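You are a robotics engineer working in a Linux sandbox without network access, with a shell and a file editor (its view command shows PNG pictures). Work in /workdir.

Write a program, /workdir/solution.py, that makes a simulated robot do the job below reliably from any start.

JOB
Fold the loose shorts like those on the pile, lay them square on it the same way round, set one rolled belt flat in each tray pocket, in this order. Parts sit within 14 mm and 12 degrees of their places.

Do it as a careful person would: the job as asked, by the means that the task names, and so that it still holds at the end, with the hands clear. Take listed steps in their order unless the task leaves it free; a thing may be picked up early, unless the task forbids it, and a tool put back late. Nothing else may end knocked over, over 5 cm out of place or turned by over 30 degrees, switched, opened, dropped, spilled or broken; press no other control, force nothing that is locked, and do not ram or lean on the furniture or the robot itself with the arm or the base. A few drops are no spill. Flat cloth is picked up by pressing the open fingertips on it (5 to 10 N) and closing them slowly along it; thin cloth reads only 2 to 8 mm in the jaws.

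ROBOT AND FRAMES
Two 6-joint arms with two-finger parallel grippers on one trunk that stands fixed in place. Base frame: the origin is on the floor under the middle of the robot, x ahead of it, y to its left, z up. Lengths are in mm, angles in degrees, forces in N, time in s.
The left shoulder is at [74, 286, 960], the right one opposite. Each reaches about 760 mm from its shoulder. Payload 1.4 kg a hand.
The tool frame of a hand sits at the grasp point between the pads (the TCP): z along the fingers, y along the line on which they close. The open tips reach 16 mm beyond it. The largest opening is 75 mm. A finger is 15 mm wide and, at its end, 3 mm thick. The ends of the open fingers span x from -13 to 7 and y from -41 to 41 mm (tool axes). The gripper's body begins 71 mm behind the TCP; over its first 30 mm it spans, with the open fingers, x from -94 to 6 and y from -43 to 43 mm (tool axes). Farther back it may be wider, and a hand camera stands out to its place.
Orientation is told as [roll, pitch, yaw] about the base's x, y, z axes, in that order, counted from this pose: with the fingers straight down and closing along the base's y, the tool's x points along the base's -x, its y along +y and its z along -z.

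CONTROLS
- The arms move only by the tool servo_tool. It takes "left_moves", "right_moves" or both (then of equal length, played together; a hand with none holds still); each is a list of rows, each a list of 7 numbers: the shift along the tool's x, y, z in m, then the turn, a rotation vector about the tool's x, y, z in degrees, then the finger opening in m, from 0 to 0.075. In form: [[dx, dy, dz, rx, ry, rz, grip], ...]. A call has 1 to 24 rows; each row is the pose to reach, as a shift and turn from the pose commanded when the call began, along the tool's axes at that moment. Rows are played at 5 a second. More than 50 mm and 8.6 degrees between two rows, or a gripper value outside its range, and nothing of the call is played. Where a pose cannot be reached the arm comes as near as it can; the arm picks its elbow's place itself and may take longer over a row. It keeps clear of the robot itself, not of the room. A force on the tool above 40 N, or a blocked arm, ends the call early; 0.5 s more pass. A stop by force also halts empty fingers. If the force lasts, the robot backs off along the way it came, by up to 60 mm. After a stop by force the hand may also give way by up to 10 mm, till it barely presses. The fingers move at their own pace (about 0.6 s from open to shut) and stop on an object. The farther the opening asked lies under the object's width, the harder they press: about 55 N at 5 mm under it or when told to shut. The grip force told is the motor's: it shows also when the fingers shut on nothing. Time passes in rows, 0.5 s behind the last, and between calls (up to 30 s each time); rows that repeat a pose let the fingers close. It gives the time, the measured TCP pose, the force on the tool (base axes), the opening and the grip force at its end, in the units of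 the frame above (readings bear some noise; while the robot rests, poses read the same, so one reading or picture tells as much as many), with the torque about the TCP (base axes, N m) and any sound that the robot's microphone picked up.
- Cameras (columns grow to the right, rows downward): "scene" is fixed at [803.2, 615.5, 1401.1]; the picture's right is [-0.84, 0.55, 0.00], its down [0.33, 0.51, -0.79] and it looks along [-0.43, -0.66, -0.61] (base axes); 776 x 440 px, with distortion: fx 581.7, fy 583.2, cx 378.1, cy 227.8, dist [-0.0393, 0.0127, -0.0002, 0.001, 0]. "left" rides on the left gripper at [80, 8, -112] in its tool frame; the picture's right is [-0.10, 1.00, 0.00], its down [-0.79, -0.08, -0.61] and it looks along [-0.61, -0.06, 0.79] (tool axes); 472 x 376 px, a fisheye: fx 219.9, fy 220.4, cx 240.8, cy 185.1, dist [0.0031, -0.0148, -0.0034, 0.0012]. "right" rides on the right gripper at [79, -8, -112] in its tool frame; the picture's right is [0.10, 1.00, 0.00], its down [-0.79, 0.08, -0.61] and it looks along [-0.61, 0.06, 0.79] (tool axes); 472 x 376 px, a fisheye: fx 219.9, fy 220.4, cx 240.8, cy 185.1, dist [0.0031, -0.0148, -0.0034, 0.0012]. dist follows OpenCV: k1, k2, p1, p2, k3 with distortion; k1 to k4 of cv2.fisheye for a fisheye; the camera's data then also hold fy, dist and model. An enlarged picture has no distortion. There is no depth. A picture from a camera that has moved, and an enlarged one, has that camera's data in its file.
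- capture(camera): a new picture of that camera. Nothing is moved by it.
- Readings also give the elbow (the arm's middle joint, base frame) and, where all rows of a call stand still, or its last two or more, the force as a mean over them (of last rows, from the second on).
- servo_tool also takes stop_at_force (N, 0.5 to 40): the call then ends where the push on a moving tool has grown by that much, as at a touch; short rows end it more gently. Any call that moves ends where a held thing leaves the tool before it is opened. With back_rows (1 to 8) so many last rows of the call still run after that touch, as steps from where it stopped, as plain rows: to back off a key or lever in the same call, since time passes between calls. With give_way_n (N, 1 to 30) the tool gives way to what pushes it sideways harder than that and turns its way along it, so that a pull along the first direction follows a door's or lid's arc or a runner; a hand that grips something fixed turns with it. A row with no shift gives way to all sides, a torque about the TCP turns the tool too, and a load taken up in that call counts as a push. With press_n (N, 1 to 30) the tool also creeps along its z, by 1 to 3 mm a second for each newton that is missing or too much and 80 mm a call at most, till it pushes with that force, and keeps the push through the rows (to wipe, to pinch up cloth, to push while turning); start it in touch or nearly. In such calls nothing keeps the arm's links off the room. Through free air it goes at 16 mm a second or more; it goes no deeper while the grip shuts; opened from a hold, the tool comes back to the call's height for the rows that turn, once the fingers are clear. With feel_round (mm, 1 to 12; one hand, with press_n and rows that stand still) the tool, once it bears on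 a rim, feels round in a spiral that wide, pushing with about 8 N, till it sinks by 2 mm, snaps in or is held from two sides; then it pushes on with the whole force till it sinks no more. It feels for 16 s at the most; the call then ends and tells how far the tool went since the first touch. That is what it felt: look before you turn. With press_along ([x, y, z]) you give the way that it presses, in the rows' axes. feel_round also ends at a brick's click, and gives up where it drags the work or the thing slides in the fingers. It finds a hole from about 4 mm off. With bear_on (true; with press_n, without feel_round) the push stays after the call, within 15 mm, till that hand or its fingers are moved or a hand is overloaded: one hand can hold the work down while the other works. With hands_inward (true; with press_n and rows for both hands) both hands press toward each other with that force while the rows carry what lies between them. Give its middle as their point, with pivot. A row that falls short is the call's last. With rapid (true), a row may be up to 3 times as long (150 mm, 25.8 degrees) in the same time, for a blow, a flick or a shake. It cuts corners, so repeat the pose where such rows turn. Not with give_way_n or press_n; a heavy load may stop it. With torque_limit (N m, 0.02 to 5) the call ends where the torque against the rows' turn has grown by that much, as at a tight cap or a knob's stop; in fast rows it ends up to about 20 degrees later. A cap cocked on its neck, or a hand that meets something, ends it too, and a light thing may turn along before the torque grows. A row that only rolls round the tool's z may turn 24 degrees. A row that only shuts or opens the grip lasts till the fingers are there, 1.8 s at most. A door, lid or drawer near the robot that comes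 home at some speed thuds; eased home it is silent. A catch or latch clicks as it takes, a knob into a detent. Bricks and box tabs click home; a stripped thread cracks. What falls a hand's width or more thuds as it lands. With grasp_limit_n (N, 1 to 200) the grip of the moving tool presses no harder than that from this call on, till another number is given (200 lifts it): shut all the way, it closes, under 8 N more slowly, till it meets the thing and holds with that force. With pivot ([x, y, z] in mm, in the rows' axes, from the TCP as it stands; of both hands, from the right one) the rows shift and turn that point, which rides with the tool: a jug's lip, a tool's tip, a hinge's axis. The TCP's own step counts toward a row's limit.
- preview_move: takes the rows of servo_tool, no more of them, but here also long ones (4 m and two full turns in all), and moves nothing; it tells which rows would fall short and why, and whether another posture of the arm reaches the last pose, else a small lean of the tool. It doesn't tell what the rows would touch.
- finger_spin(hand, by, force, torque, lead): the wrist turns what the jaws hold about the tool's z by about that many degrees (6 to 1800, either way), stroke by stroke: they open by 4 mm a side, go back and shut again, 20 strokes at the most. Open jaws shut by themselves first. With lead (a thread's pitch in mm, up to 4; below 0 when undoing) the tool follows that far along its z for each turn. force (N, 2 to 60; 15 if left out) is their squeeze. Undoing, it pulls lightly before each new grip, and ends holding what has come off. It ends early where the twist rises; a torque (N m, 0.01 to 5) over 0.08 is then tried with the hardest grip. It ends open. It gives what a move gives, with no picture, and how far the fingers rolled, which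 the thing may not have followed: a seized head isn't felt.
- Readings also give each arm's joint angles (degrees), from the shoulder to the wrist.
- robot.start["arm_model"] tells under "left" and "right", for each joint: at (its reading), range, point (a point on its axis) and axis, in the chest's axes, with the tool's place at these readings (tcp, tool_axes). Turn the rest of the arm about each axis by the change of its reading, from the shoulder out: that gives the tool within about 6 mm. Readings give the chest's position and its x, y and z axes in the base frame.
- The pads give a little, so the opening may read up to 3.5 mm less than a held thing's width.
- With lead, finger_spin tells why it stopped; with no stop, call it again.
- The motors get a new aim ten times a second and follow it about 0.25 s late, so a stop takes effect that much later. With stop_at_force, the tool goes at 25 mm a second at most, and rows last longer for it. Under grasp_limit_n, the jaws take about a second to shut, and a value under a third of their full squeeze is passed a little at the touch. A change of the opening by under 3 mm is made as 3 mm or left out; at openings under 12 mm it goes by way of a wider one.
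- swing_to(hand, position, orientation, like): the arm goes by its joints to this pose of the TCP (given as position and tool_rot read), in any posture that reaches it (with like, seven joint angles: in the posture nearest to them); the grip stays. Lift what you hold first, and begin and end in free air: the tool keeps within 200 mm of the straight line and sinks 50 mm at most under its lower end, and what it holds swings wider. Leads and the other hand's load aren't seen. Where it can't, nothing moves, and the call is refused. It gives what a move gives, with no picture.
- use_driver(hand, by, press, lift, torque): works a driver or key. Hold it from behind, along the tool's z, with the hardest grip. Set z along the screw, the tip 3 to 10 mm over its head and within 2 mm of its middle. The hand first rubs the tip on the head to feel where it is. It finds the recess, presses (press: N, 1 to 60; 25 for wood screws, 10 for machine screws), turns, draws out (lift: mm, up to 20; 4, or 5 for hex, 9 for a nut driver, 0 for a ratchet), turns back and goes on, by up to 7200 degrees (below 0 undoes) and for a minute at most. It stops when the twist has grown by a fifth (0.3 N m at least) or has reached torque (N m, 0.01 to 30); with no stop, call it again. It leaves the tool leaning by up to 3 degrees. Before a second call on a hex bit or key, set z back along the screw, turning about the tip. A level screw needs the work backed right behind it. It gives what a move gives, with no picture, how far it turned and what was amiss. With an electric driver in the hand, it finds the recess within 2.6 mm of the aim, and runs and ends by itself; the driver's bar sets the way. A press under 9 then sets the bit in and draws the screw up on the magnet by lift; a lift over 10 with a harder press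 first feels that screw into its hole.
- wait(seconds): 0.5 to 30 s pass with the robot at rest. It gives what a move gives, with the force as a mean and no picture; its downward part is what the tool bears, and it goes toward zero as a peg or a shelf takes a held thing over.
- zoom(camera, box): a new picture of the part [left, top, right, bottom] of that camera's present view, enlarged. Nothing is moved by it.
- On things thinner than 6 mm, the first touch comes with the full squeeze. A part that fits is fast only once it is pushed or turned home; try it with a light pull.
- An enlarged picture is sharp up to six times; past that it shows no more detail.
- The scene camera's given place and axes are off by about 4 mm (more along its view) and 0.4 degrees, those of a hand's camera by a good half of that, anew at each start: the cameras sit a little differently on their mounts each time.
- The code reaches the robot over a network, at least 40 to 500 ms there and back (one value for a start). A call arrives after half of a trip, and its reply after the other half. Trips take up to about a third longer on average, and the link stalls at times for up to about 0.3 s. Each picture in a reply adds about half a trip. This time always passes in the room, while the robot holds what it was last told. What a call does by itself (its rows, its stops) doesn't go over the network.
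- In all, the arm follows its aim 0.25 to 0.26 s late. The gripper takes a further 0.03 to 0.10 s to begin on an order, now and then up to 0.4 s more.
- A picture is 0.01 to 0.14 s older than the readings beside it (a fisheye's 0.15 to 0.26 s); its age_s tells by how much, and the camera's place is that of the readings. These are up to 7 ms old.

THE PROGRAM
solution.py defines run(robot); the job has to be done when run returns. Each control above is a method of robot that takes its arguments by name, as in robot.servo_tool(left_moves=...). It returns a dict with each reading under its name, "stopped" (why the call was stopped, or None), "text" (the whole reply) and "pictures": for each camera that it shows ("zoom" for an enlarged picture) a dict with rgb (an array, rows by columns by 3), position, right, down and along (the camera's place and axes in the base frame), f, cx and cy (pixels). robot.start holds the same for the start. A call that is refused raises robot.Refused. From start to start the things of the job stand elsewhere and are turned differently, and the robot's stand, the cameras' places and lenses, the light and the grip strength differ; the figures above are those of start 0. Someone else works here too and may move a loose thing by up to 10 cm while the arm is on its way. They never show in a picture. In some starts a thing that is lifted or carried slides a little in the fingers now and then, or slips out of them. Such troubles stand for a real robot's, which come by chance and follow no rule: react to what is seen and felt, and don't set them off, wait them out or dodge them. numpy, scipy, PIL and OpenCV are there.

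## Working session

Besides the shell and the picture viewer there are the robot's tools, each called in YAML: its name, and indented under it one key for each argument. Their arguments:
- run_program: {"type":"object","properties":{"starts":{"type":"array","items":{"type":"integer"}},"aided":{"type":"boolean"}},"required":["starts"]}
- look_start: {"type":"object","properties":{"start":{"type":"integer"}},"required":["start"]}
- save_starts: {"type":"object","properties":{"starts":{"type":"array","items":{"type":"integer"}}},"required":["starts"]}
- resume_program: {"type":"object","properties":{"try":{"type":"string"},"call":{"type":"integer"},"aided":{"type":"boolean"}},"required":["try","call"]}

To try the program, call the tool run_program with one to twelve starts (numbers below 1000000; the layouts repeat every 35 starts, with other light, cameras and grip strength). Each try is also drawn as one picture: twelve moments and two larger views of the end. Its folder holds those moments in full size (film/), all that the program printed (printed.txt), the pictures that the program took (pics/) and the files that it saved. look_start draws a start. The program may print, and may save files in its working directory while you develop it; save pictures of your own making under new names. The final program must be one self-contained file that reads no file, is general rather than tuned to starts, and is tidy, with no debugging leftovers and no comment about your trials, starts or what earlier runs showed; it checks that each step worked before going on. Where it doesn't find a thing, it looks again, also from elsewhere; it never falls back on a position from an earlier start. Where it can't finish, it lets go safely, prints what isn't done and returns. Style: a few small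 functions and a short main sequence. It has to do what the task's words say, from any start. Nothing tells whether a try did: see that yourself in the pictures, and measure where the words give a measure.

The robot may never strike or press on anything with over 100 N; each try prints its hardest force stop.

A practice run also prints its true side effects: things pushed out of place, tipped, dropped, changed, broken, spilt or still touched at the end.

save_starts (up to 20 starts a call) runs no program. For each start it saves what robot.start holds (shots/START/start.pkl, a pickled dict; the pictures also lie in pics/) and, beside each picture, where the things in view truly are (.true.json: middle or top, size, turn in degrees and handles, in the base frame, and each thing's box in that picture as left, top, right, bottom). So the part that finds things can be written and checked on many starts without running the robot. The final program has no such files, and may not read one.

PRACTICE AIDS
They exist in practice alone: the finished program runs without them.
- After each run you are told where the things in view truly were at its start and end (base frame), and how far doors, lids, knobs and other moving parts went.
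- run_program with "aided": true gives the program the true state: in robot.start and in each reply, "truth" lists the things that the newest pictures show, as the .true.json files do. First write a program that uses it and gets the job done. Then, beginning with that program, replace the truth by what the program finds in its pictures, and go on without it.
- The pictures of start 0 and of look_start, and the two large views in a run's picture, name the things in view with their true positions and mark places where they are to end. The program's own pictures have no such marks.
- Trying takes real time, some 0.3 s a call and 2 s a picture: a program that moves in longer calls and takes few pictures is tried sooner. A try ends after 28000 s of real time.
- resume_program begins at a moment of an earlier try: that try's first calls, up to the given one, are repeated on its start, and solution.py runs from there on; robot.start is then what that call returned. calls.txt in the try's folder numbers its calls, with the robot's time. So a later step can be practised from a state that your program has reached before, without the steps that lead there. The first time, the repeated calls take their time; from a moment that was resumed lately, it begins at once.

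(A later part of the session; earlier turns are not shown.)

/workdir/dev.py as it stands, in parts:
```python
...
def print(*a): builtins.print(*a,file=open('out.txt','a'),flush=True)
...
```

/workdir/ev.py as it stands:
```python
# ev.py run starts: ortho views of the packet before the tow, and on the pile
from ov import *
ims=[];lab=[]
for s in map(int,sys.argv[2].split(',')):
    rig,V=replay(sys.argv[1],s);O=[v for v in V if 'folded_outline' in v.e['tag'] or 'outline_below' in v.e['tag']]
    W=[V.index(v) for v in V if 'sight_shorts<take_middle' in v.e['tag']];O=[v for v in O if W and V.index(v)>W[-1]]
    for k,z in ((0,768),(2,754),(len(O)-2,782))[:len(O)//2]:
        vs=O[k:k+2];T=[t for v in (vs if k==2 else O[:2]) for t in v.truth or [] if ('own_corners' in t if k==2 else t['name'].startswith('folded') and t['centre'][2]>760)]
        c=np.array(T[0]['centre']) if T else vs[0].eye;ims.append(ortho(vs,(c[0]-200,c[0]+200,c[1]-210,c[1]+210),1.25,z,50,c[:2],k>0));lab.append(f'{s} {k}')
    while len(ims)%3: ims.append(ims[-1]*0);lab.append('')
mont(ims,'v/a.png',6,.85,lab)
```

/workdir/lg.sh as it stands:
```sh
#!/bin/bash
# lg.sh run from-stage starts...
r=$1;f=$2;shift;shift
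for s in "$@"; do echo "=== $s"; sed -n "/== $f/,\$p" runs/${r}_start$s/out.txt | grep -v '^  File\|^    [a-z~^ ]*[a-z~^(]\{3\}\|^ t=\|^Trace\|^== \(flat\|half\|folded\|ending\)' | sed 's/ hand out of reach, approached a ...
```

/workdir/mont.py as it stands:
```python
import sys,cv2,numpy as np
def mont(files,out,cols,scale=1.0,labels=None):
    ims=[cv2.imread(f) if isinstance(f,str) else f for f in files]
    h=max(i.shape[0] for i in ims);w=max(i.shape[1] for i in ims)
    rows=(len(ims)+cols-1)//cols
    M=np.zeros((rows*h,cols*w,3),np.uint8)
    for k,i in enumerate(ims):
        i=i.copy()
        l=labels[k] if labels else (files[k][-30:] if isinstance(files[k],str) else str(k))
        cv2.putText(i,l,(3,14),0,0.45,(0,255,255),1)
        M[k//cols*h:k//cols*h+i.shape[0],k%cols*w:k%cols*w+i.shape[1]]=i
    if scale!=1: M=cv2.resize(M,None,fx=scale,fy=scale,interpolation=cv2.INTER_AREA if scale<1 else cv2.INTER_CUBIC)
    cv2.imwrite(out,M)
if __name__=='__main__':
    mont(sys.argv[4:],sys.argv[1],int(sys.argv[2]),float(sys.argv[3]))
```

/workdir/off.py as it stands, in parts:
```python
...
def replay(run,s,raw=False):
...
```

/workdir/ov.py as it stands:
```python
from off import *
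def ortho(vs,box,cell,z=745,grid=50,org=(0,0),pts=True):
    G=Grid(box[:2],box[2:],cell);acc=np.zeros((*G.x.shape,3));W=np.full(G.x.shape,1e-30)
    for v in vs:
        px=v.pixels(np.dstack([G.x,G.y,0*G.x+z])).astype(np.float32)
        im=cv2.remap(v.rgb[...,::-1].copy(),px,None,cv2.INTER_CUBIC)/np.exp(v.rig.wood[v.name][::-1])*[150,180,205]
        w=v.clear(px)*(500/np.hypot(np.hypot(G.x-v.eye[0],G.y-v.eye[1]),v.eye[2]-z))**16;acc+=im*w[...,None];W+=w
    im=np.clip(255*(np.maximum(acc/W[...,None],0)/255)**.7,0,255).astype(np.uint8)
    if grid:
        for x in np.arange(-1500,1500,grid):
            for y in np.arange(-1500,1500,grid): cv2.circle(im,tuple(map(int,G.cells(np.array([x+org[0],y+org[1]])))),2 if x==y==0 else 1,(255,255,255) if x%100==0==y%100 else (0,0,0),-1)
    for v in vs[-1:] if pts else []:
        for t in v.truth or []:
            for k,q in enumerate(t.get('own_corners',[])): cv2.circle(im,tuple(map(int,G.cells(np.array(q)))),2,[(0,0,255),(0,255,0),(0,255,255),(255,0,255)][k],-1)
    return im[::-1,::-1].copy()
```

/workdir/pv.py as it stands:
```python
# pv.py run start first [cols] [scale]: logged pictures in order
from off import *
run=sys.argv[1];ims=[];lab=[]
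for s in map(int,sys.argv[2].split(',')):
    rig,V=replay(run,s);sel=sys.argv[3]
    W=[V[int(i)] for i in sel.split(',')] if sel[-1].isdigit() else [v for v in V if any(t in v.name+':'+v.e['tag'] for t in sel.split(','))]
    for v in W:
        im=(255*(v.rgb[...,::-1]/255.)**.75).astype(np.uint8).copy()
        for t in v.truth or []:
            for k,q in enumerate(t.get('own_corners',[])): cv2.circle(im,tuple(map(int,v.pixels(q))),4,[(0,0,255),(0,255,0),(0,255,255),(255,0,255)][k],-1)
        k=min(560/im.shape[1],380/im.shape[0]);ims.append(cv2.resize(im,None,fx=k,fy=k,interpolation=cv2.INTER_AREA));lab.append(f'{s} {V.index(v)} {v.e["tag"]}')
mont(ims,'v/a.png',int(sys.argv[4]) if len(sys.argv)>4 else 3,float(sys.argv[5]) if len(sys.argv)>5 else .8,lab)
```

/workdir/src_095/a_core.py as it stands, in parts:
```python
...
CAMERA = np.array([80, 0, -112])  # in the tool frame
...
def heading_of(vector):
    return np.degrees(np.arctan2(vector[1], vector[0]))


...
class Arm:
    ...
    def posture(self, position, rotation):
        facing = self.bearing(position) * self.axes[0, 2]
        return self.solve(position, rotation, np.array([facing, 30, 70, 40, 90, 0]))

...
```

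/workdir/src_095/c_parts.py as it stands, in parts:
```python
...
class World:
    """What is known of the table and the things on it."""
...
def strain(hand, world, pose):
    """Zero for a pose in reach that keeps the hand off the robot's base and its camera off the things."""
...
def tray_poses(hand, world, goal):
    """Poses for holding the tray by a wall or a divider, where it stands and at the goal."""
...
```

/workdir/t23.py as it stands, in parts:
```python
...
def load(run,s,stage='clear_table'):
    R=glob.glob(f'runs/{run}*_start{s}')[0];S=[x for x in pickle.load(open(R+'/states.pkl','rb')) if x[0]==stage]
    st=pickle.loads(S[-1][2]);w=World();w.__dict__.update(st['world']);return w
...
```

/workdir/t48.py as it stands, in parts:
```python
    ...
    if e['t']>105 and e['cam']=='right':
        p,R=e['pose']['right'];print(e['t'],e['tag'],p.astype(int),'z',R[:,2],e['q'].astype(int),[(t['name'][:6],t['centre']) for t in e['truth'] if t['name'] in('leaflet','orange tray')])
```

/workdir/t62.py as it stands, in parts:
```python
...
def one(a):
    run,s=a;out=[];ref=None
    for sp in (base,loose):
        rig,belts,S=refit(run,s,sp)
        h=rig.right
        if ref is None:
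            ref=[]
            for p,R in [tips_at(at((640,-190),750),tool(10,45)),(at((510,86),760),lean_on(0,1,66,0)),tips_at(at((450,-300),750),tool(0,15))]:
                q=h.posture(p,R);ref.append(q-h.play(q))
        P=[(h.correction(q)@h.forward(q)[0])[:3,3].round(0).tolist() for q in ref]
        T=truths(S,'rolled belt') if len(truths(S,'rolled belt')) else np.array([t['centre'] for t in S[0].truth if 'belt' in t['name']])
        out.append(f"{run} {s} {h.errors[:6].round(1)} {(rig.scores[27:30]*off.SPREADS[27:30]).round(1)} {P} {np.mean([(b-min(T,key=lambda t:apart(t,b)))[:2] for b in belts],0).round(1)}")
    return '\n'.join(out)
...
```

```bash
cd /workdir; for s in 110 79 83 84 88 91 97 100 101 104 82 130; do echo "--- $s"; grep -E "RESULT|TROUBLE|Trouble:|lie_of|!!" runs/095_start$s/out.txt | cut -c1-200; done; python3 ev.py 095 110,79,83,84,88,91,97,100,101,104,82,130
```

```text
--- 110
   !! 183.1 servo_tool stopped in row 6 (right hand): the held thing left the tool; the commanded pose is now the measured one []
   !! 203.6 servo_tool stopped in row 1 (right hand): the held thing left the tool; the commanded pose is now the measured one []
531 lie_of (..) -> ([529.  435.2 740. ] -3.0 [268.6 299. ])
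542 lie_of (..) -> ([495.5 -28.6 740. ] 5.3 [273.  278.6])
590 lie_of (..) -> ([529.  435.2 740. ] -3.0 [268.6 299. ])
611 lie_of (..) -> ([506.8 438.9 740. ] -6.9 [296.2 308.2])
TROUBLE the shorts do not lie square on the pile
RESULT centre [-41, 24, 19] corners [[-131, 151, 28], [-169, -103, -2], [20, -139, 24], [122, 120, 15]] own [[20, -139, 24], [-5, -146, 23], [77, -40, 57], [84, -51, 23]] neck [121, 110, 17] 821.0 0.2
   !! 637.1 servo_tool stopped in row 1 (right hand): the held thing left the tool; the commanded pose is now the measured one []
--- 79
458 lie_of (..) -> ([454.9 735.1 740. ] -24.3 [274.8 308.5])
467 lie_of (..) -> ([490.7 133.9 740. ] -0.3 [267.  308.7])
512 lie_of (..) -> ([454.9 735.1 740. ] -24.3 [274.8 308.5])
527 lie_of (..) -> ([448.  749.4 740. ] -25.7 [278.7 332.9])
RESULT centre [-27, 36, 19] corners [[-143, 164, 21], [-130, -125, 19], [23, -159, 6], [108, 168, 13]] own [[59, -103, 13], [26, -151, 15], [115, -23, 24], [101, 3, 19]] neck [106, 148, 16] 811.0 0.31
--- 83
387 lie_of (..) -> ([623.6 648.4 740. ] -1.0 [268.8 299.9])
395 lie_of (..) -> ([494.4 107.2 740. ] 0.7 [254.1 286.1])
434 lie_of (..) -> ([623.6 648.4 740. ] -1.0 [268.8 299.9])
450 lie_of (..) -> ([614.1 638.3 740. ] -2.3 [267.3 311. ])
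RESULT centre [-18, 2, 20] corners [[-117, 153, 22], [-146, -129, 21], [62, -162, 2], [131, 103, 19]] own [[57, -152, 26], [62, -162, 2], [90, -86, 28], [84, -31, 13]] neck [130, 93, 20] 810.0 0.29 [6
--- 84
553 lie_of (..) -> ([413.4 936.3 740. ] 6.6 [277.2 314.3])
565 lie_of (..) -> ([494.9 137.1 740. ] 2.7 [255.7 302. ])
626 lie_of (..) -> ([413.4 936.3 740. ] 6.6 [277.2 314.3])
651 lie_of (..) -> ([413.  954.2 740. ] 6.9 [295.9 335.9])
RESULT centre [-3, 54, 21] corners [[74, 203, -19], [-123, 135, 14], [-55, -118, 18], [125, -72, 27]] own [[131, -61, 35], [96, -108, 7], [112, 55, 57], [129, 50, 24]] neck [74, 203, -19] 821.0 0.29 [
--- 88
553 lie_of (..) -> ([411.1 795.9 740. ] 22.6 [272.9 300.8])
565 lie_of (..) -> ([490.4 139.9 740. ] 3.0 [269.4 281.2])
617 lie_of (..) -> ([411.1 795.9 740. ] 22.6 [272.9 300.8])
637 lie_of (..) -> ([400.4 788.  740. ] 20.1 [269.1 304.6])
RESULT centre [-22, 14, 19] corners [[125, 131, 17], [-128, 143, 25], [-151, -114, 10], [39, -158, 11]] own [[53, -134, 33], [38, -146, 14], [98, -40, 60], [110, -48, 26]] neck [125, 131, 17] 824.0 0.
--- 91
472 lie_of (..) -> ([508.1 591.5 740. ] 9.2 [274.8 301.2])
483 lie_of (..) -> ([487.4  77.6 740. ] 0.3 [253.4 311.9])
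537 lie_of (..) -> ([508.1 591.5 740. ] 9.2 [274.8 301.2])
554 lie_of (..) -> ([506.9 600.6 740. ] 13.7 [279.2 330. ])
RESULT centre [-10, 36, 19] corners [[92, 185, -2], [-128, 157, 29], [-113, -114, 24], [105, -129, -8]] own [[109, -117, -3], [78, -143, 7], [109, 23, 52], [103, 19, 18]] neck [92, 185, -2] 822.0 0.31
--- 97
519 lie_of (..) -> ([490.6 842.5 740. ] -3.1 [269.1 302.8])
531 lie_of (..) -> ([499.9 139.4 740. ] 1.3 [260.2 304.8])
581 lie_of (..) -> ([490.6 842.5 740. ] -3.1 [269.1 302.8])
604 lie_of (..) -> ([477.  837.3 740. ] -6.5 [264.7 325. ])
RESULT centre [-21, 20, 19] corners [[-130, 157, 24], [-129, -130, 4], [39, -168, 11], [115, 143, 22]] own [[77, -129, 19], [39, -168, 11], [86, -40, 57], [106, -11, 29]] neck [113, 133, 21] 821.0 0.3
--- 100
608 lie_of (..) -> ([502.4 859.7 740. ] -2.4 [268.2 301.5])
620 lie_of (..) -> ([490.8 120.7 740. ] -1.3 [264.  290.5])
675 lie_of (..) -> ([502.4 859.7 740. ] -2.4 [268.2 301.5])
699 lie_of (..) -> ([494.4 868.2 740. ] -1.7 [261.1 310. ])
RESULT centre [-16, 29, 20] corners [[109, 153, 13], [-137, 152, 19], [-103, -123, 21], [99, -111, 5]] own [[103, -101, 14], [68, -141, 16], [115, -15, 33], [92, -22, 26]] neck [109, 153, 13] 811.0 0.
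--- 101
457 lie_of (..) -> ([488.2 776.7 740. ] -10.3 [268.5 300.9])
466 lie_of (..) -> ([492.1 149.  740. ] 3.1 [270.2 312.3])
510 lie_of (..) -> ([488.2 776.7 740. ] -10.3 [268.5 300.9])
526 lie_of (..) -> ([480.2 783.6 740. ] -11.7 [276.3 325.9])
RESULT centre [-21, 30, 20] corners [[-127, 152, 29], [-142, -106, 15], [70, -145, 5], [103, 168, 13]] own [[75, -140, 15], [26, -154, 22], [113, 7, 52], [88, -7, 17]] neck [103, 168, 13] 816.0 0.31 [
--- 104
450 lie_of (..) -> ([447.5 884.5 740. ] 0.3 [266.7 301.6])
458 lie_of (..) -> ([486.9 139.8 740. ] 4.5 [266.2 300.8])
502 lie_of (..) -> ([447.5 884.5 740. ] 0.3 [266.7 301.6])
518 lie_of (..) -> ([434.5 886.2 740. ] -4.6 [269.1 317.6])
RESULT centre [-24, 25, 21] corners [[-129, 142, 24], [-147, -105, 5], [72, -143, 7], [115, 146, 10]] own [[77, -132, 15], [14, -156, 21], [105, -17, 43], [69, -29, 13]] neck [115, 146, 10] 817.0 0.3 
   !! 655.2 servo_tool stopped in row 1 (right hand): the held thing left the tool; the commanded pose is now the measured one []
--- 82
498 lie_of (..) -> ([551.  666.2 740. ] 1.7 [269.8 299.1])
508 lie_of (..) -> ([486.7 132.5 740. ] 3.7 [259.7 282.9])
551 lie_of (..) -> ([551.  666.2 740. ] 1.7 [269.8 299.1])
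567 lie_of (..) -> ([543.3 665.4 740. ] 1.3 [267.1 296.6])
RESULT centre [-18, 23, 20] corners [[116, 141, 15], [-125, 145, 24], [-133, -109, 12], [98, -118, 13]] own [[98, -118, 13], [59, -140, 23], [101, -39, 49], [85, -2, 13]] neck [116, 131, 16] 814.0 0.2
--- 130
467 lie_of (..) -> ([521.9 670.8 740. ] -6.8 [272.  302.2])
475 lie_of (..) -> ([485.3 137.8 740. ] 3.4 [256.5 291. ])
518 lie_of (..) -> ([521.9 670.8 740. ] -6.8 [272.  302.2])
533 lie_of (..) -> ([510.6 664.8 740. ] -9.6 [270. 312.])
RESULT centre [-21, 17, 20] corners [[-118, 145, 37], [-151, -108, 12], [47, -161, 14], [119, 135, 15]] own [[51, -117, 39], [47, -161, 14], [92, -58, 40], [99, -7, 25]] neck [116, 115, 19] 809.0 0.29
   !! 580.8 servo_tool stopped in row 2 (right hand): the arm was blocked; the commanded pose is now the measured one []
<run_path>.Trouble: a belt was lost from sight
```

View /workdir/v/a.png

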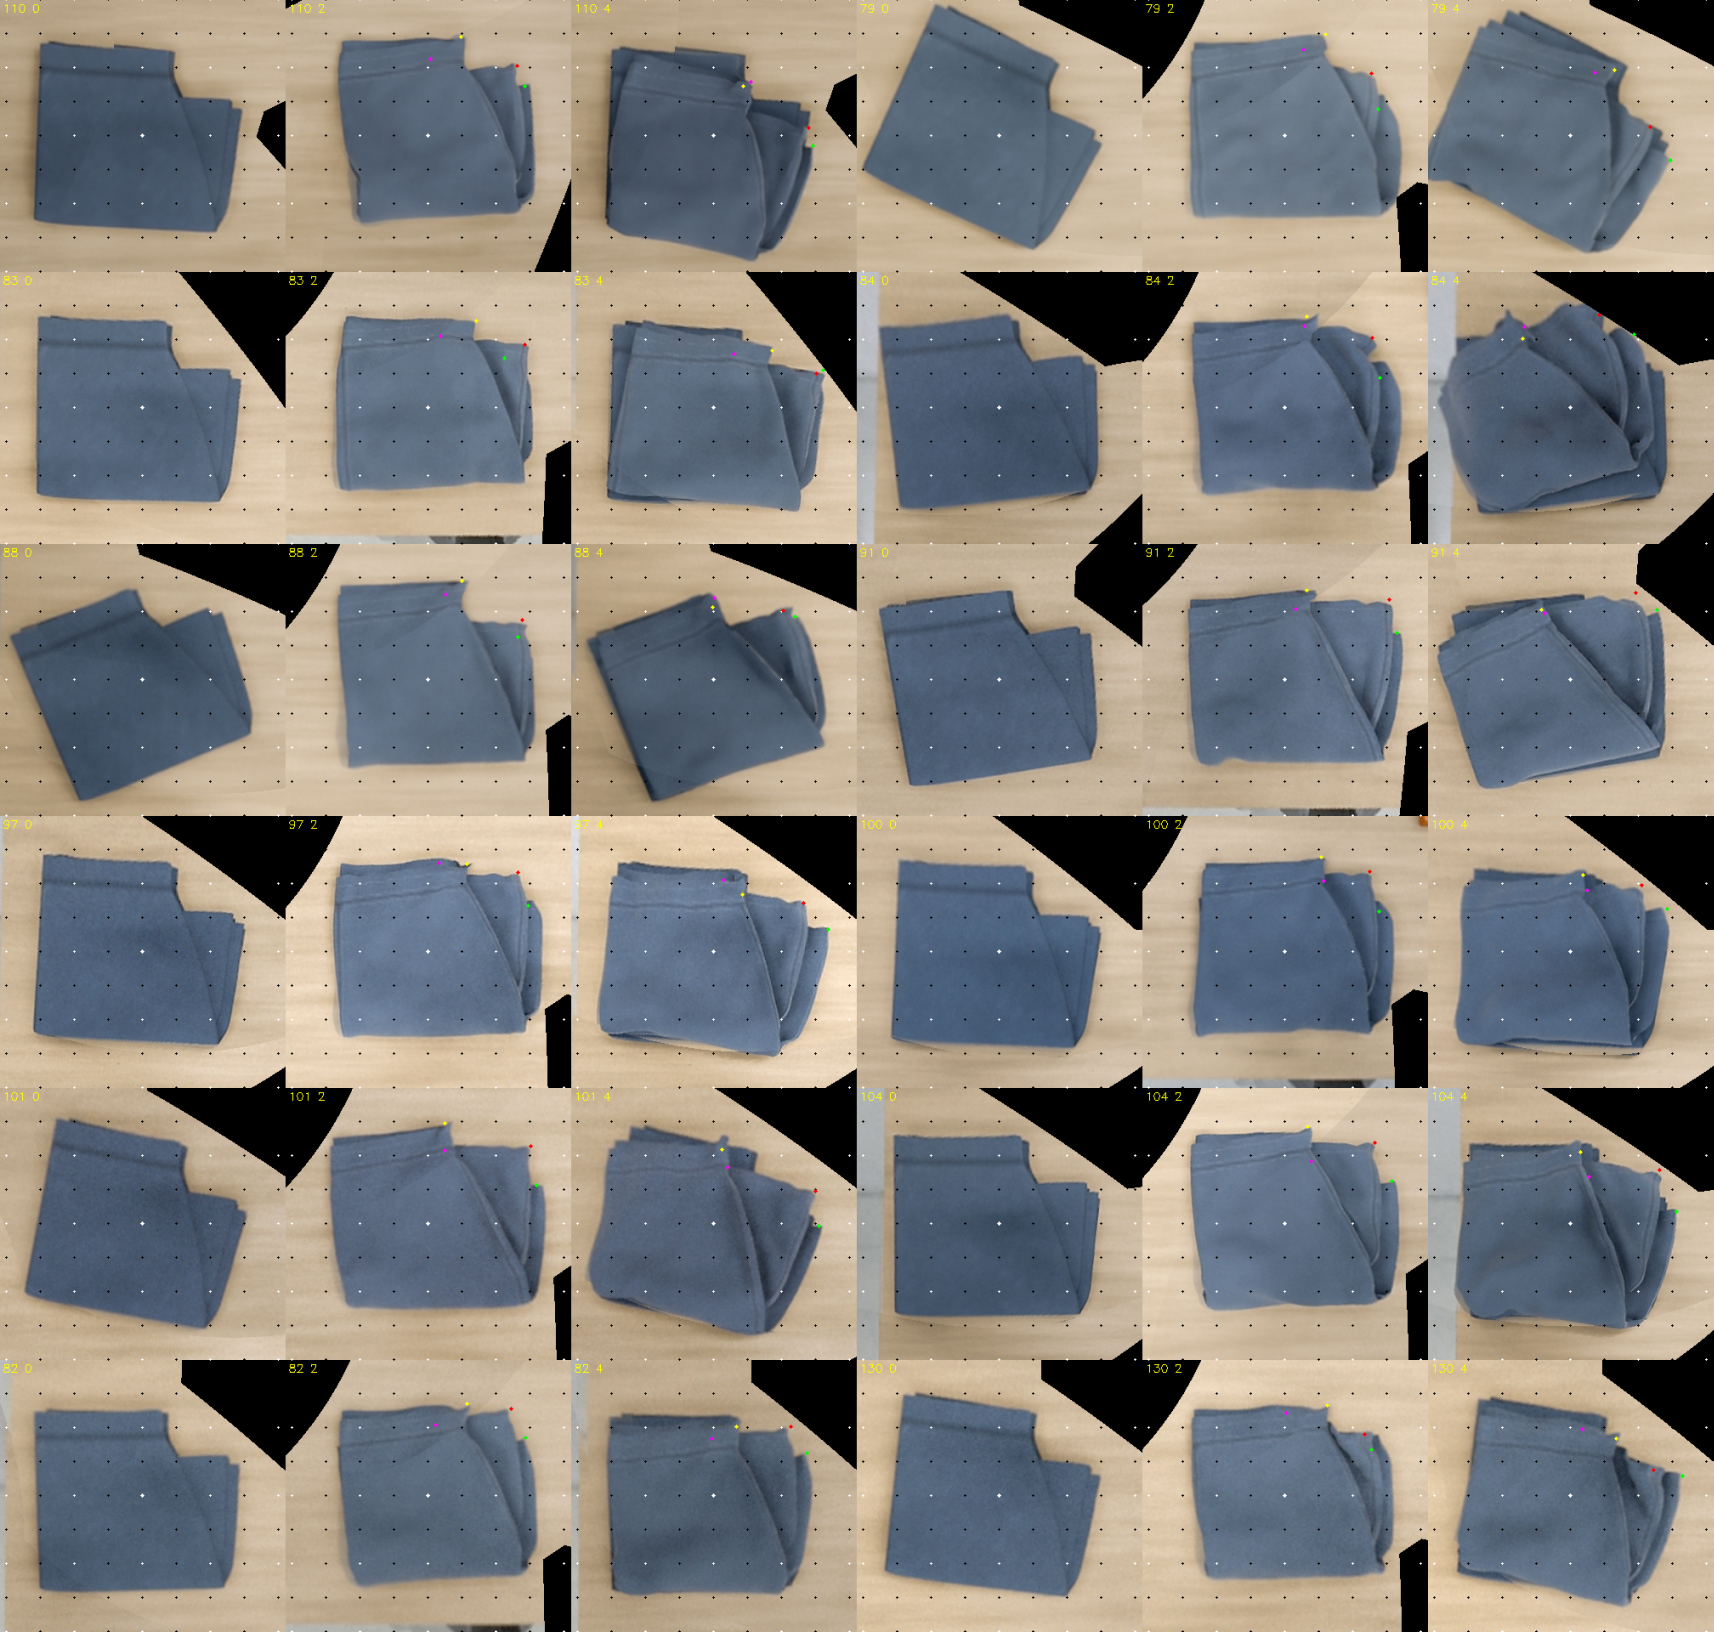

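```bash
cd /workdir; ./lg.sh 095 fill_tray 130; ./lg.sh 093 fill_tray 60; python3 - <<'E'
from off import *
for run,s in (('095',130),('093',60)):
    rig,V=replay(run,s);k=[i for i,v in enumerate(V) if 'scene<leave' in v.e['tag']][0]
    for i,v in enumerate(V[k:],k):
        print(i,v.e['t'],v.e['tag'],[(np.array(t['centre']).astype(int).tolist()) for t in v.truth or [] if t['name'] in('rolled belt','orange tray')])
E
awk '$2>560 && $2<600' runs/095_start130/calls.txt | tr '\n' ';'
```

```text
=== 130
== fill_tray t 535.4 real 1343
   !! 580.8  stopped in row 2 (right hand): the arm was blocked []
<run_path>.Trouble: a belt was lost from sight

=== 60
== fill_tray t 500.8 real 1528
<run_path>.Trouble: a belt was lost from sight

407 560.7 s wait;408 560.8 s capture;409 561.8 s servo_tool;410 562.9 s wait;411 563.0 s capture;412 565.9 s servo_tool;413 567.0 s wait;414 567.1 s capture;415 569.0 s servo_tool;416 570.0 s servo_tool;417 571.0 s servo_tool;418 572.0 s servo_tool;419 573.4 s servo_tool;420 574.9 s servo_tool;421 576.1 s servo_tool;422 579.3 s servo_tool;423 580.8 s servo_tool;424 582.3 s servo_tool;425 583.5 s servo_tool;426 584.5 s servo_tool;427 585.9 s servo_tool;428 587.9 s servo_tool;429 589.1 s wait;430 589.2 s capture;431 591.8 s servo_tool;432 592.9 s wait;433 593.0 s capture;434 594.9 s servo_tool;435 595.9 s servo_tool;436 597.0 s servo_tool;437 598.0 s servo_tool;438 599.4 s servo_tool;Traceback (most recent call last):
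  File "<stdin>", line 3, in <module>
IndexError: list index out of range
```

```bash
cd /workdir; python3 - <<'E'
from off import *
for run,s,t0 in (('095',130,535),('093',60,500)):
    rig,V=replay(run,s)
    for i,v in enumerate(V):
        if v.e['t']>t0: print(i,v.e['t'],v.name,v.e['tag'],v.q if v.q is None else v.q.astype(int),[(np.array(t['centre']).astype(int).tolist()) for t in v.truth or [] if t['name'] in('rolled belt','orange tray')])
E
```

```text
59 538.7 right peek<search [ 3 32 58 64 89 -1] [[681, -260, 751], [565, -561, 758], [437, -281, 758], [509, -256, 768], [568, -479, 758]]
60 560.7 right peek<search [18 29 66 58 89 -2] [[637, -93, 751], [565, -561, 758], [437, -281, 758], [509, -256, 768], [568, -479, 758]]
61 562.9 right peek<search [19 29 64 61 89 -2] [[637, -93, 751], [565, -561, 758], [437, -281, 758], [509, -256, 768], [568, -479, 758]]
62 567.0 right peek<search [-26  42  59  57  90   0] [[637, -93, 751], [565, -561, 758], [437, -281, 758], [509, -256, 768], [568, -479, 758]]
63 589.1 right peek<search [18 28 66 59 89 -2] [[633, -95, 751], [680, -100, 762], [437, -281, 758], [509, -256, 768], [568, -479, 758]]
64 592.9 right peek<search [-18  42  56  64  89   0] [[633, -95, 751], [680, -100, 762], [437, -281, 758], [509, -256, 768], [568, -479, 758]]
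65 616.3 right peek<search [19 30 64 59 89 -2] [[634, -95, 751], [680, -100, 762], [437, -281, 758], [509, -256, 768], [646, -44, 762]]
66 618.5 right peek<search [18 25 75 48 89 -2] [[634, -95, 751], [680, -100, 762], [437, -281, 758], [509, -256, 768], [646, -44, 762]]
67 620.8 right peek<search [18 25 68 58 89 -2] [[634, -95, 751], [680, -100, 762], [437, -281, 758], [509, -256, 768], [646, -44, 762]]
68 623.7 right peek<search [ 4 41 55 76 89 -1] [[634, -95, 751], [680, -100, 762], [437, -281, 758], [509, -256, 768], [646, -44, 762]]
69 626.7 right peek<search [ 5 14 67 81 89 -1] [[634, -95, 751], [680, -100, 762], [437, -281, 758], [509, -256, 768], [646, -44, 762]]
70 630.8 scene search<sight_belt None [[634, -95, 751], [680, -100, 762], [437, -281, 758], [509, -256, 768], [646, -44, 762]]
71 633.4 right peek<search [-22  23  60  80  90   0] [[634, -95, 751], [680, -100, 762], [437, -281, 758], [509, -256, 768], [646, -44, 762]]
72 636.4 right peek<search [ 0 13 73 77 89 -1] [[634, -95, 751], [680, -100, 762], [437, -281, 758], [509, -256, 768], [646, -44, 762]]
73 639.5 right peek<search [22 23 59 81 89 -2] [[634, -95, 751], [680, -100, 762], [437, -281, 758], [509, -256, 768], [646, -44, 762]]
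74 642.5 right peek<search [39 24 66 63 88 -2] [[634, -95, 751], [680, -100, 762], [437, -281, 758], [509, -256, 768], [646, -44, 762]]
75 643.8 scene steps<steps None [[634, -95, 751], [680, -100, 762], [437, -281, 758], [509, -256, 768], [646, -44, 762]]
57 503.9 right peek<search [ 3 32 58 64 90  0] [[682, -258, 751], [568, -554, 758], [442, -277, 758], [518, -256, 758], [572, -471, 758]]
58 523.2 right peek<search [19 29 66 58 89 -1] [[638, -92, 751], [568, -554, 758], [442, -277, 758], [518, -256, 758], [572, -471, 758]]
59 525.4 right peek<search [19 29 63 61 89 -1] [[638, -92, 751], [568, -554, 758], [442, -277, 758], [518, -256, 758], [572, -471, 758]]
60 529.3 right peek<search [-25  41  59  57  90   0] [[638, -92, 751], [568, -554, 758], [442, -277, 758], [518, -256, 758], [572, -471, 758]]
61 550.3 right peek<search [19 29 63 61 89 -2] [[641, -91, 751], [687, -98, 769], [442, -277, 758], [518, -256, 758], [572, -471, 758]]
62 552.7 right peek<search [19 25 53 75 89 -2] [[641, -91, 751], [687, -98, 769], [442, -277, 758], [518, -256, 758], [572, -471, 758]]
63 556.4 right peek<search [-17  44  52  67  90   0] [[641, -91, 751], [687, -98, 769], [442, -277, 758], [518, -256, 758], [572, -471, 758]]
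64 577.3 right peek<search [19 30 61 62 89 -1] [[641, -91, 751], [687, -98, 769], [442, -277, 758], [518, -256, 758], [647, -42, 762]]
65 580.2 right peek<search [ 5 42 53 78 89 -1] [[641, -91, 751], [687, -98, 769], [442, -277, 758], [518, -256, 758], [647, -42, 762]]
66 598.6 right peek<search [18 30 61 62 89 -1] [[641, -91, 751], [687, -98, 769], [442, -277, 758], [634, -143, 762], [647, -42, 762]]
67 601.5 right peek<search [17 41 68 33 89 -1] [[641, -91, 751], [687, -98, 769], [442, -277, 758], [634, -143, 762], [647, -42, 762]]
68 604.5 right peek<search [17 30 57 62 89 -1] [[641, -91, 751], [687, -98, 769], [442, -277, 758], [634, -143, 762], [647, -42, 762]]
69 607.3 right peek<search [17 45 63 35 89 -1] [[641, -91, 751], [687, -98, 769], [442, -277, 758], [634, -143, 762], [647, -42, 762]]
70 610.2 right peek<search [17 34 51 64 89 -1] [[641, -91, 751], [687, -98, 769], [442, -277, 758], [634, -143, 762], [647, -42, 762]]
71 632.0 right peek<search [18 30 61 62 89 -2] [[638, -92, 751], [678, -102, 770], [442, -277, 758], [631, -142, 762], [645, -43, 762]]
72 634.9 right peek<search [17 41 69 32 89 -1] [[638, -92, 751], [678, -102, 770], [442, -277, 758], [631, -142, 762], [645, -43, 762]]
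73 637.8 right peek<search [17 30 56 62 89 -1] [[638, -92, 751], [678, -102, 770], [442, -277, 758], [631, -142, 762], [645, -43, 762]]
74 657.9 right peek<search [19 29 63 61 89 -2] [[637, -92, 751], [670, -105, 772], [442, -277, 758], [624, -147, 762], [645, -43, 762]]
75 660.8 right peek<search [17 50 50 49 89 -1] [[637, -92, 751], [670, -105, 772], [442, -277, 758], [624, -147, 762], [645, -43, 762]]
76 663.7 right peek<search [17 29 58 62 89 -1] [[637, -92, 751], [670, -105, 772], [442, -277, 758], [624, -147, 762], [645, -43, 762]]
77 667.9 scene search<sight_belt None [[637, -92, 751], [670, -105, 772], [442, -277, 758], [624, -147, 762], [645, -43, 762]]
78 672.0 right peek<search [16 44 61 43 89 -1] [[637, -92, 751], [670, -105, 772], [442, -277, 758], [624, -147, 762], [645, -43, 762]]
79 674.9 right peek<search [16 24 67 57 89 -1] [[637, -92, 751], [670, -105, 772], [442, -277, 758], [624, -147, 762], [645, -43, 762]]
80 679.0 scene search<sight_belt None [[637, -92, 751], [670, -105, 772], [442, -277, 758], [624, -147, 762], [645, -43, 762]]
81 698.7 right peek<search [19 29 63 62 89 -1] [[632, -94, 751], [691, -101, 772], [442, -277, 758], [617, -149, 762], [642, -45, 762]]
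82 701.4 right peek<search [16 44 61 43 89 -1] [[632, -94, 751], [691, -101, 772], [442, -277, 758], [617, -149, 762], [642, -45, 762]]
83 704.3 right peek<search [16 24 67 58 89 -1] [[632, -94, 751], [691, -101, 772], [442, -277, 758], [617, -149, 762], [642, -45, 762]]
84 708.4 scene search<sight_belt None [[632, -94, 751], [691, -101, 772], [442, -277, 758], [617, -149, 762], [642, -45, 762]]
85 710.9 right peek<search [-22  23  60  80  90   0] [[632, -94, 751], [691, -101, 772], [442, -277, 758], [617, -149, 762], [642, -45, 762]]
86 713.8 right peek<search [ 0 14 73 77 89 -1] [[632, -94, 751], [691, -101, 772], [442, -277, 758], [617, -149, 762], [642, -45, 762]]
87 716.7 right peek<search [22 23 59 80 89 -2] [[632, -94, 751], [691, -101, 772], [442, -277, 758], [617, -149, 762], [642, -45, 762]]
88 719.6 right peek<search [39 24 66 63 89 -2] [[632, -94, 751], [691, -101, 772], [442, -277, 758], [617, -149, 762], [642, -45, 762]]
89 721.0 scene steps<steps None [[632, -94, 751], [691, -101, 772], [442, -277, 758], [617, -149, 762], [642, -45, 762]]
```

```bash
cd /workdir; python3 - <<'E'
from off import *
for run,s,t0 in (('095',130,535),):
    rig,V=replay(run,s);last=None
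    for i,v in enumerate(V):
        T=[(np.array(t['centre']).astype(int).tolist()) for t in v.truth or [] if t['name'] in('rolled belt','orange tray')]
        if 24<i<60: print(i,v.e['t'],v.name,v.e['tag'],T)
E
./lg.sh 095 clear_table 130 | head -20
```

```text
25 95.9 scene find_cloth<steps [[678, -60, 751], [428, 27, 758], [312, -273, 758], [330, -106, 758], [495, -82, 758]]
26 99.7 left peek<find_cloth [[678, -60, 751], [428, 27, 758], [312, -273, 758], [330, -106, 758], [495, -82, 758]]
27 103.1 left peek<find_cloth [[678, -60, 751], [428, 27, 758], [312, -273, 758], [330, -106, 758], [495, -82, 758]]
28 106.3 left peek<find_cloth [[678, -60, 751], [428, 27, 758], [312, -273, 758], [330, -106, 758], [495, -82, 758]]
29 110.0 right peek<search [[678, -60, 751], [428, 27, 758], [312, -273, 758], [330, -106, 758], [495, -82, 758]]
30 128.0 right peek<search [[678, -60, 751], [428, 27, 758], [437, -281, 758], [330, -106, 758], [495, -82, 758]]
31 131.2 right peek<search [[678, -60, 751], [428, 27, 758], [437, -281, 758], [330, -106, 758], [495, -82, 758]]
32 148.7 right peek<search [[678, -60, 751], [428, 27, 758], [437, -281, 758], [518, -257, 758], [495, -82, 758]]
33 151.6 right peek<search [[678, -60, 751], [428, 27, 758], [437, -281, 758], [518, -257, 758], [495, -82, 758]]
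34 171.9 right peek<search [[678, -60, 751], [428, 27, 758], [437, -281, 758], [518, -257, 758], [568, -479, 758]]
35 176.3 right peek<search [[678, -60, 751], [428, 27, 758], [437, -281, 758], [518, -257, 758], [568, -479, 758]]
36 194.2 right peek<search [[678, -60, 751], [565, -561, 758], [437, -281, 758], [518, -257, 758], [568, -479, 758]]
37 198.4 right peek<search [[678, -60, 751], [565, -561, 758], [437, -281, 758], [518, -257, 758], [568, -479, 758]]
38 218.0 right peek<search [[615, -188, 751], [565, -561, 758], [437, -281, 758], [524, -255, 768], [568, -479, 758]]
39 220.4 right peek<search [[615, -188, 751], [565, -561, 758], [437, -281, 758], [524, -255, 768], [568, -479, 758]]
40 238.5 right peek<search [[681, -260, 751], [565, -561, 758], [437, -281, 758], [509, -256, 768], [568, -479, 758]]
41 246.5 left overlook<find_tab [[681, -260, 751], [565, -561, 758], [437, -281, 758], [509, -256, 768], [568, -479, 758]]
42 250.3 left overlook<find_tab [[681, -260, 751], [565, -561, 758], [437, -281, 758], [509, -256, 768], [568, -479, 758]]
43 289.2 right find_loose_corner<catch_corner [[681, -260, 751], [565, -561, 758], [437, -281, 758], [509, -256, 768], [568, -479, 758]]
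44 327.6 left sight_shorts<find_spine [[681, -260, 751], [565, -561, 758], [437, -281, 758], [509, -256, 768], [568, -479, 758]]
45 328.8 right sight_shorts<find_spine [[681, -260, 751], [565, -561, 758], [437, -281, 758], [509, -256, 768], [568, -479, 758]]
46 335.5 left overlook<find_spine [[681, -260, 751], [565, -561, 758], [437, -281, 758], [509, -256, 768], [568, -479, 758]]
47 427.0 left sight_shorts<take_middle [[681, -260, 751], [565, -561, 758], [437, -281, 758], [509, -256, 768], [568, -479, 758]]
48 428.2 right sight_shorts<take_middle [[681, -260, 751], [565, -561, 758], [437, -281, 758], [509, -256, 768], [568, -479, 758]]
49 462.9 left overlook<outline_below [[681, -260, 751], [565, -561, 758], [437, -281, 758], [509, -256, 768], [568, -479, 758]]
50 466.7 left overlook<outline_below [[681, -260, 751], [565, -561, 758], [437, -281, 758], [509, -256, 768], [568, -479, 758]]
51 471.4 left overlook<outline_below [[681, -260, 751], [565, -561, 758], [437, -281, 758], [509, -256, 768], [568, -479, 758]]
52 475.2 left overlook<outline_below [[681, -260, 751], [565, -561, 758], [437, -281, 758], [509, -256, 768], [568, -479, 758]]
53 497.9 right watch_tow<tow [[681, -260, 751], [565, -561, 758], [437, -281, 758], [509, -256, 768], [568, -479, 758]]
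54 502.9 right watch_tow<tow [[681, -260, 751], [565, -561, 758], [437, -281, 758], [509, -256, 768], [568, -479, 758]]
55 507.7 right watch_tow<tow [[681, -260, 751], [565, -561, 758], [437, -281, 758], [509, -256, 768], [568, -479, 758]]
56 513.6 right watch_tow<tow [[681, -260, 751], [565, -561, 758], [437, -281, 758], [509, -256, 768], [568, -479, 758]]
57 529.1 left overlook<outline_below [[681, -260, 751], [565, -561, 758], [437, -281, 758], [509, -256, 768], [568, -479, 758]]
58 532.9 left overlook<outline_below [[681, -260, 751], [565, -561, 758], [437, -281, 758], [509, -256, 768], [568, -479, 758]]
59 538.7 right peek<search [[681, -260, 751], [565, -561, 758], [437, -281, 758], [509, -256, 768], [568, -479, 758]]
=== 130
== clear_table t 106.3 real 158
== take_corner t 240.5 real 249
273 pinch ( left [619.9 370.5] R 36) -> True w 2.3 30.0
== draw_out t 274.0 real 360
== catch_corner t 285.5 real 422
307 pinch ( right [390.8  22.5] R 36) -> True w 2.3 4.0
== lay_out t 307.1 real 532
== take_spine t 323.1 real 606
338 find_spine ( ) -> ([696.7 125.6] [325.9 114.8] 3.1)
352 pinch ( right [325.9 114.8] R 75) -> True w 0.0 1.7
382 pinch ( right [326.3 107.8] R 72) -> True w 0.0 4.3
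400 pinch ( left [696.7 125.6] R 65) -> True w 7.6 4.3
== fold_along t 400.4 real 873
== take_middle t 420.1 real 968
     sc 5 l e=[-1.  0.  0.] F=[-2.1 -1.8  0.1] T=-2.6 r e=[ 1.  -0.2 -0. ] F=[-3.2 -0.7  1.3] T=-2.5
     sc 8 l e=[ 2.1  7.4 -1.9] F=[ 1.2  2.2 -0.5] T=-2.6 r e=[ 4.2 -4.6 -0.5] F=[-2.6 -2.6  1.9] T=-6.0
443 scoop ( {left:([480.3 294.4 741. ] R) right:([521.5  33.9 739. ] R)} 45 36) -> None w 7.3 5.0
== fold_across t 442.6 real 1007
== take_packet t 455.5 real 1075
```

```bash
cd /workdir; python3 pv.py 095 130 37,38,39,40 4 1; awk '$2>196 && $2<240' runs/095_start130/calls.txt | tr '\n' ';'; python3 - <<'E'
from off import *
rig,V=replay('095',130)
for i in (37,38,39,40): print([ (t['name'],t['centre'],t['yaw'],t.get('size')) for t in V[i].truth if t['name'] in('orange tray','rolled belt')])
st=[pickle.loads(x[2]) for x in pickle.load(open(f'runs/095_start130/states.pkl','rb')) if x[0]=='take_corner'][0]
for h,d in zip(rig.hands,st['hands']): h.__dict__=d
w=World();w.__dict__.update(st['world']);goal=w.tray;w.tray=w.home;print(w.home,goal,w.belts)
for p,R in tray_poses(rig.right,w,goal): print(p,R[:,2],heading_of(R[:,2]),np.degrees(np.arccos(-R[2,2])),rig.right.posture(p,R),strain(rig.right,w,(p,R)),p+R@CAMERA)
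E
```

```text
170 197.3 s servo_tool;171 198.4 s wait;172 198.4 s capture;173 200.8 s servo_tool;174 201.8 s servo_tool;175 202.8 s servo_tool;176 204.2 s servo_tool;177 205.2 s servo_tool;178 206.3 s servo_tool;179 208.3 s servo_tool;180 209.4 s servo_tool;181 210.3 s servo_tool;182 211.3 s servo_tool;183 212.7 s servo_tool;184 213.7 s servo_tool;185 215.1 s servo_tool;186 216.9 s servo_tool;187 218.0 s wait;188 218.0 s capture;189 219.3 s servo_tool;190 220.4 s wait;191 220.4 s capture;192 222.7 s servo_tool;193 223.7 s servo_tool;194 225.1 s servo_tool;195 226.1 s servo_tool;196 227.2 s servo_tool;197 228.8 s servo_tool;198 229.8 s servo_tool;199 230.8 s servo_tool;200 232.2 s servo_tool;201 233.4 s servo_tool;202 234.4 s servo_tool;203 235.6 s servo_tool;204 237.4 s servo_tool;205 238.5 s wait;206 238.6 s capture;207 239.4 s servo_tool;[('orange tray', [678.0, -60.0, 751.0], 129.0, [150.0, 150.0, 22.0]), ('rolled belt', [565.0, -561.0, 758.0], -77.0, [54.0, 55.0, 36.0]), ('rolled belt', [437.0, -281.0, 758.0], 4.0, [54.0, 55.0, 36.0]), ('rolled belt', [518.0, -257.0, 758.0], -109.0, [54.0, 55.0, 36.0]), ('rolled belt', [568.0, -479.0, 758.0], 57.0, [54.0, 55.0, 36.0])]
[('orange tray', [615.0, -188.0, 751.0], 91.0, [150.0, 150.0, 22.0]), ('rolled belt', [565.0, -561.0, 758.0], -77.0, [54.0, 55.0, 36.0]), ('rolled belt', [437.0, -281.0, 758.0], 4.0, [54.0, 55.0, 36.0]), ('rolled belt', [524.0, -255.0, 768.0], -89.0, [54.0, 55.0, 36.0]), ('rolled belt', [568.0, -479.0, 758.0], 57.0, [54.0, 55.0, 36.0])]
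[('orange tray', [615.0, -188.0, 751.0], 91.0, [150.0, 150.0, 22.0]), ('rolled belt', [565.0, -561.0, 758.0], -77.0, [54.0, 55.0, 36.0]), ('rolled belt', [437.0, -281.0, 758.0], 4.0, [54.0, 55.0, 36.0]), ('rolled belt', [524.0, -255.0, 768.0], -89.0, [54.0, 55.0, 36.0]), ('rolled belt', [568.0, -479.0, 758.0], 57.0, [54.0, 55.0, 36.0])]
[('orange tray', [681.0, -260.0, 751.0], 90.0, [150.0, 150.0, 22.0]), ('rolled belt', [565.0, -561.0, 758.0], -77.0, [54.0, 55.0, 36.0]), ('rolled belt', [437.0, -281.0, 758.0], 4.0, [54.0, 55.0, 36.0]), ('rolled belt', [509.0, -256.0, 768.0], -89.0, [54.0, 55.0, 36.0]), ('rolled belt', [568.0, -479.0, 758.0], 57.0, [54.0, 55.0, 36.0])]
(array([674.53, -59.36, 751.  ]), np.float64(38.36309784835589)) (array([ 678.7 , -261.04,  751.  ]), np.float64(-0.8512987613840508)) [array([ 567.17, -477.9 ,  776.  ]), array([ 564.44, -561.33,  776.  ]), array([ 518.51, -257.1 ,  776.  ]), array([ 435.57, -280.64,  776.  ])]
[591.37 -32.09 763.19] [ 0.5   0.4  -0.77] 38.3630978483559 39.99999999999999 [ 24.54  65.91  59.36  15.56  81.17 -10.68] 0.0 [ 486.87 -114.8   797.56]
[ 631.5  -187.33  763.19] [ 0.64 -0.01 -0.77] -0.8512987613840508 39.99999999999999 [12.68 62.8  65.67 12.33 98.65 10.45] 0.0 [ 498.24 -185.35  797.56]
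```

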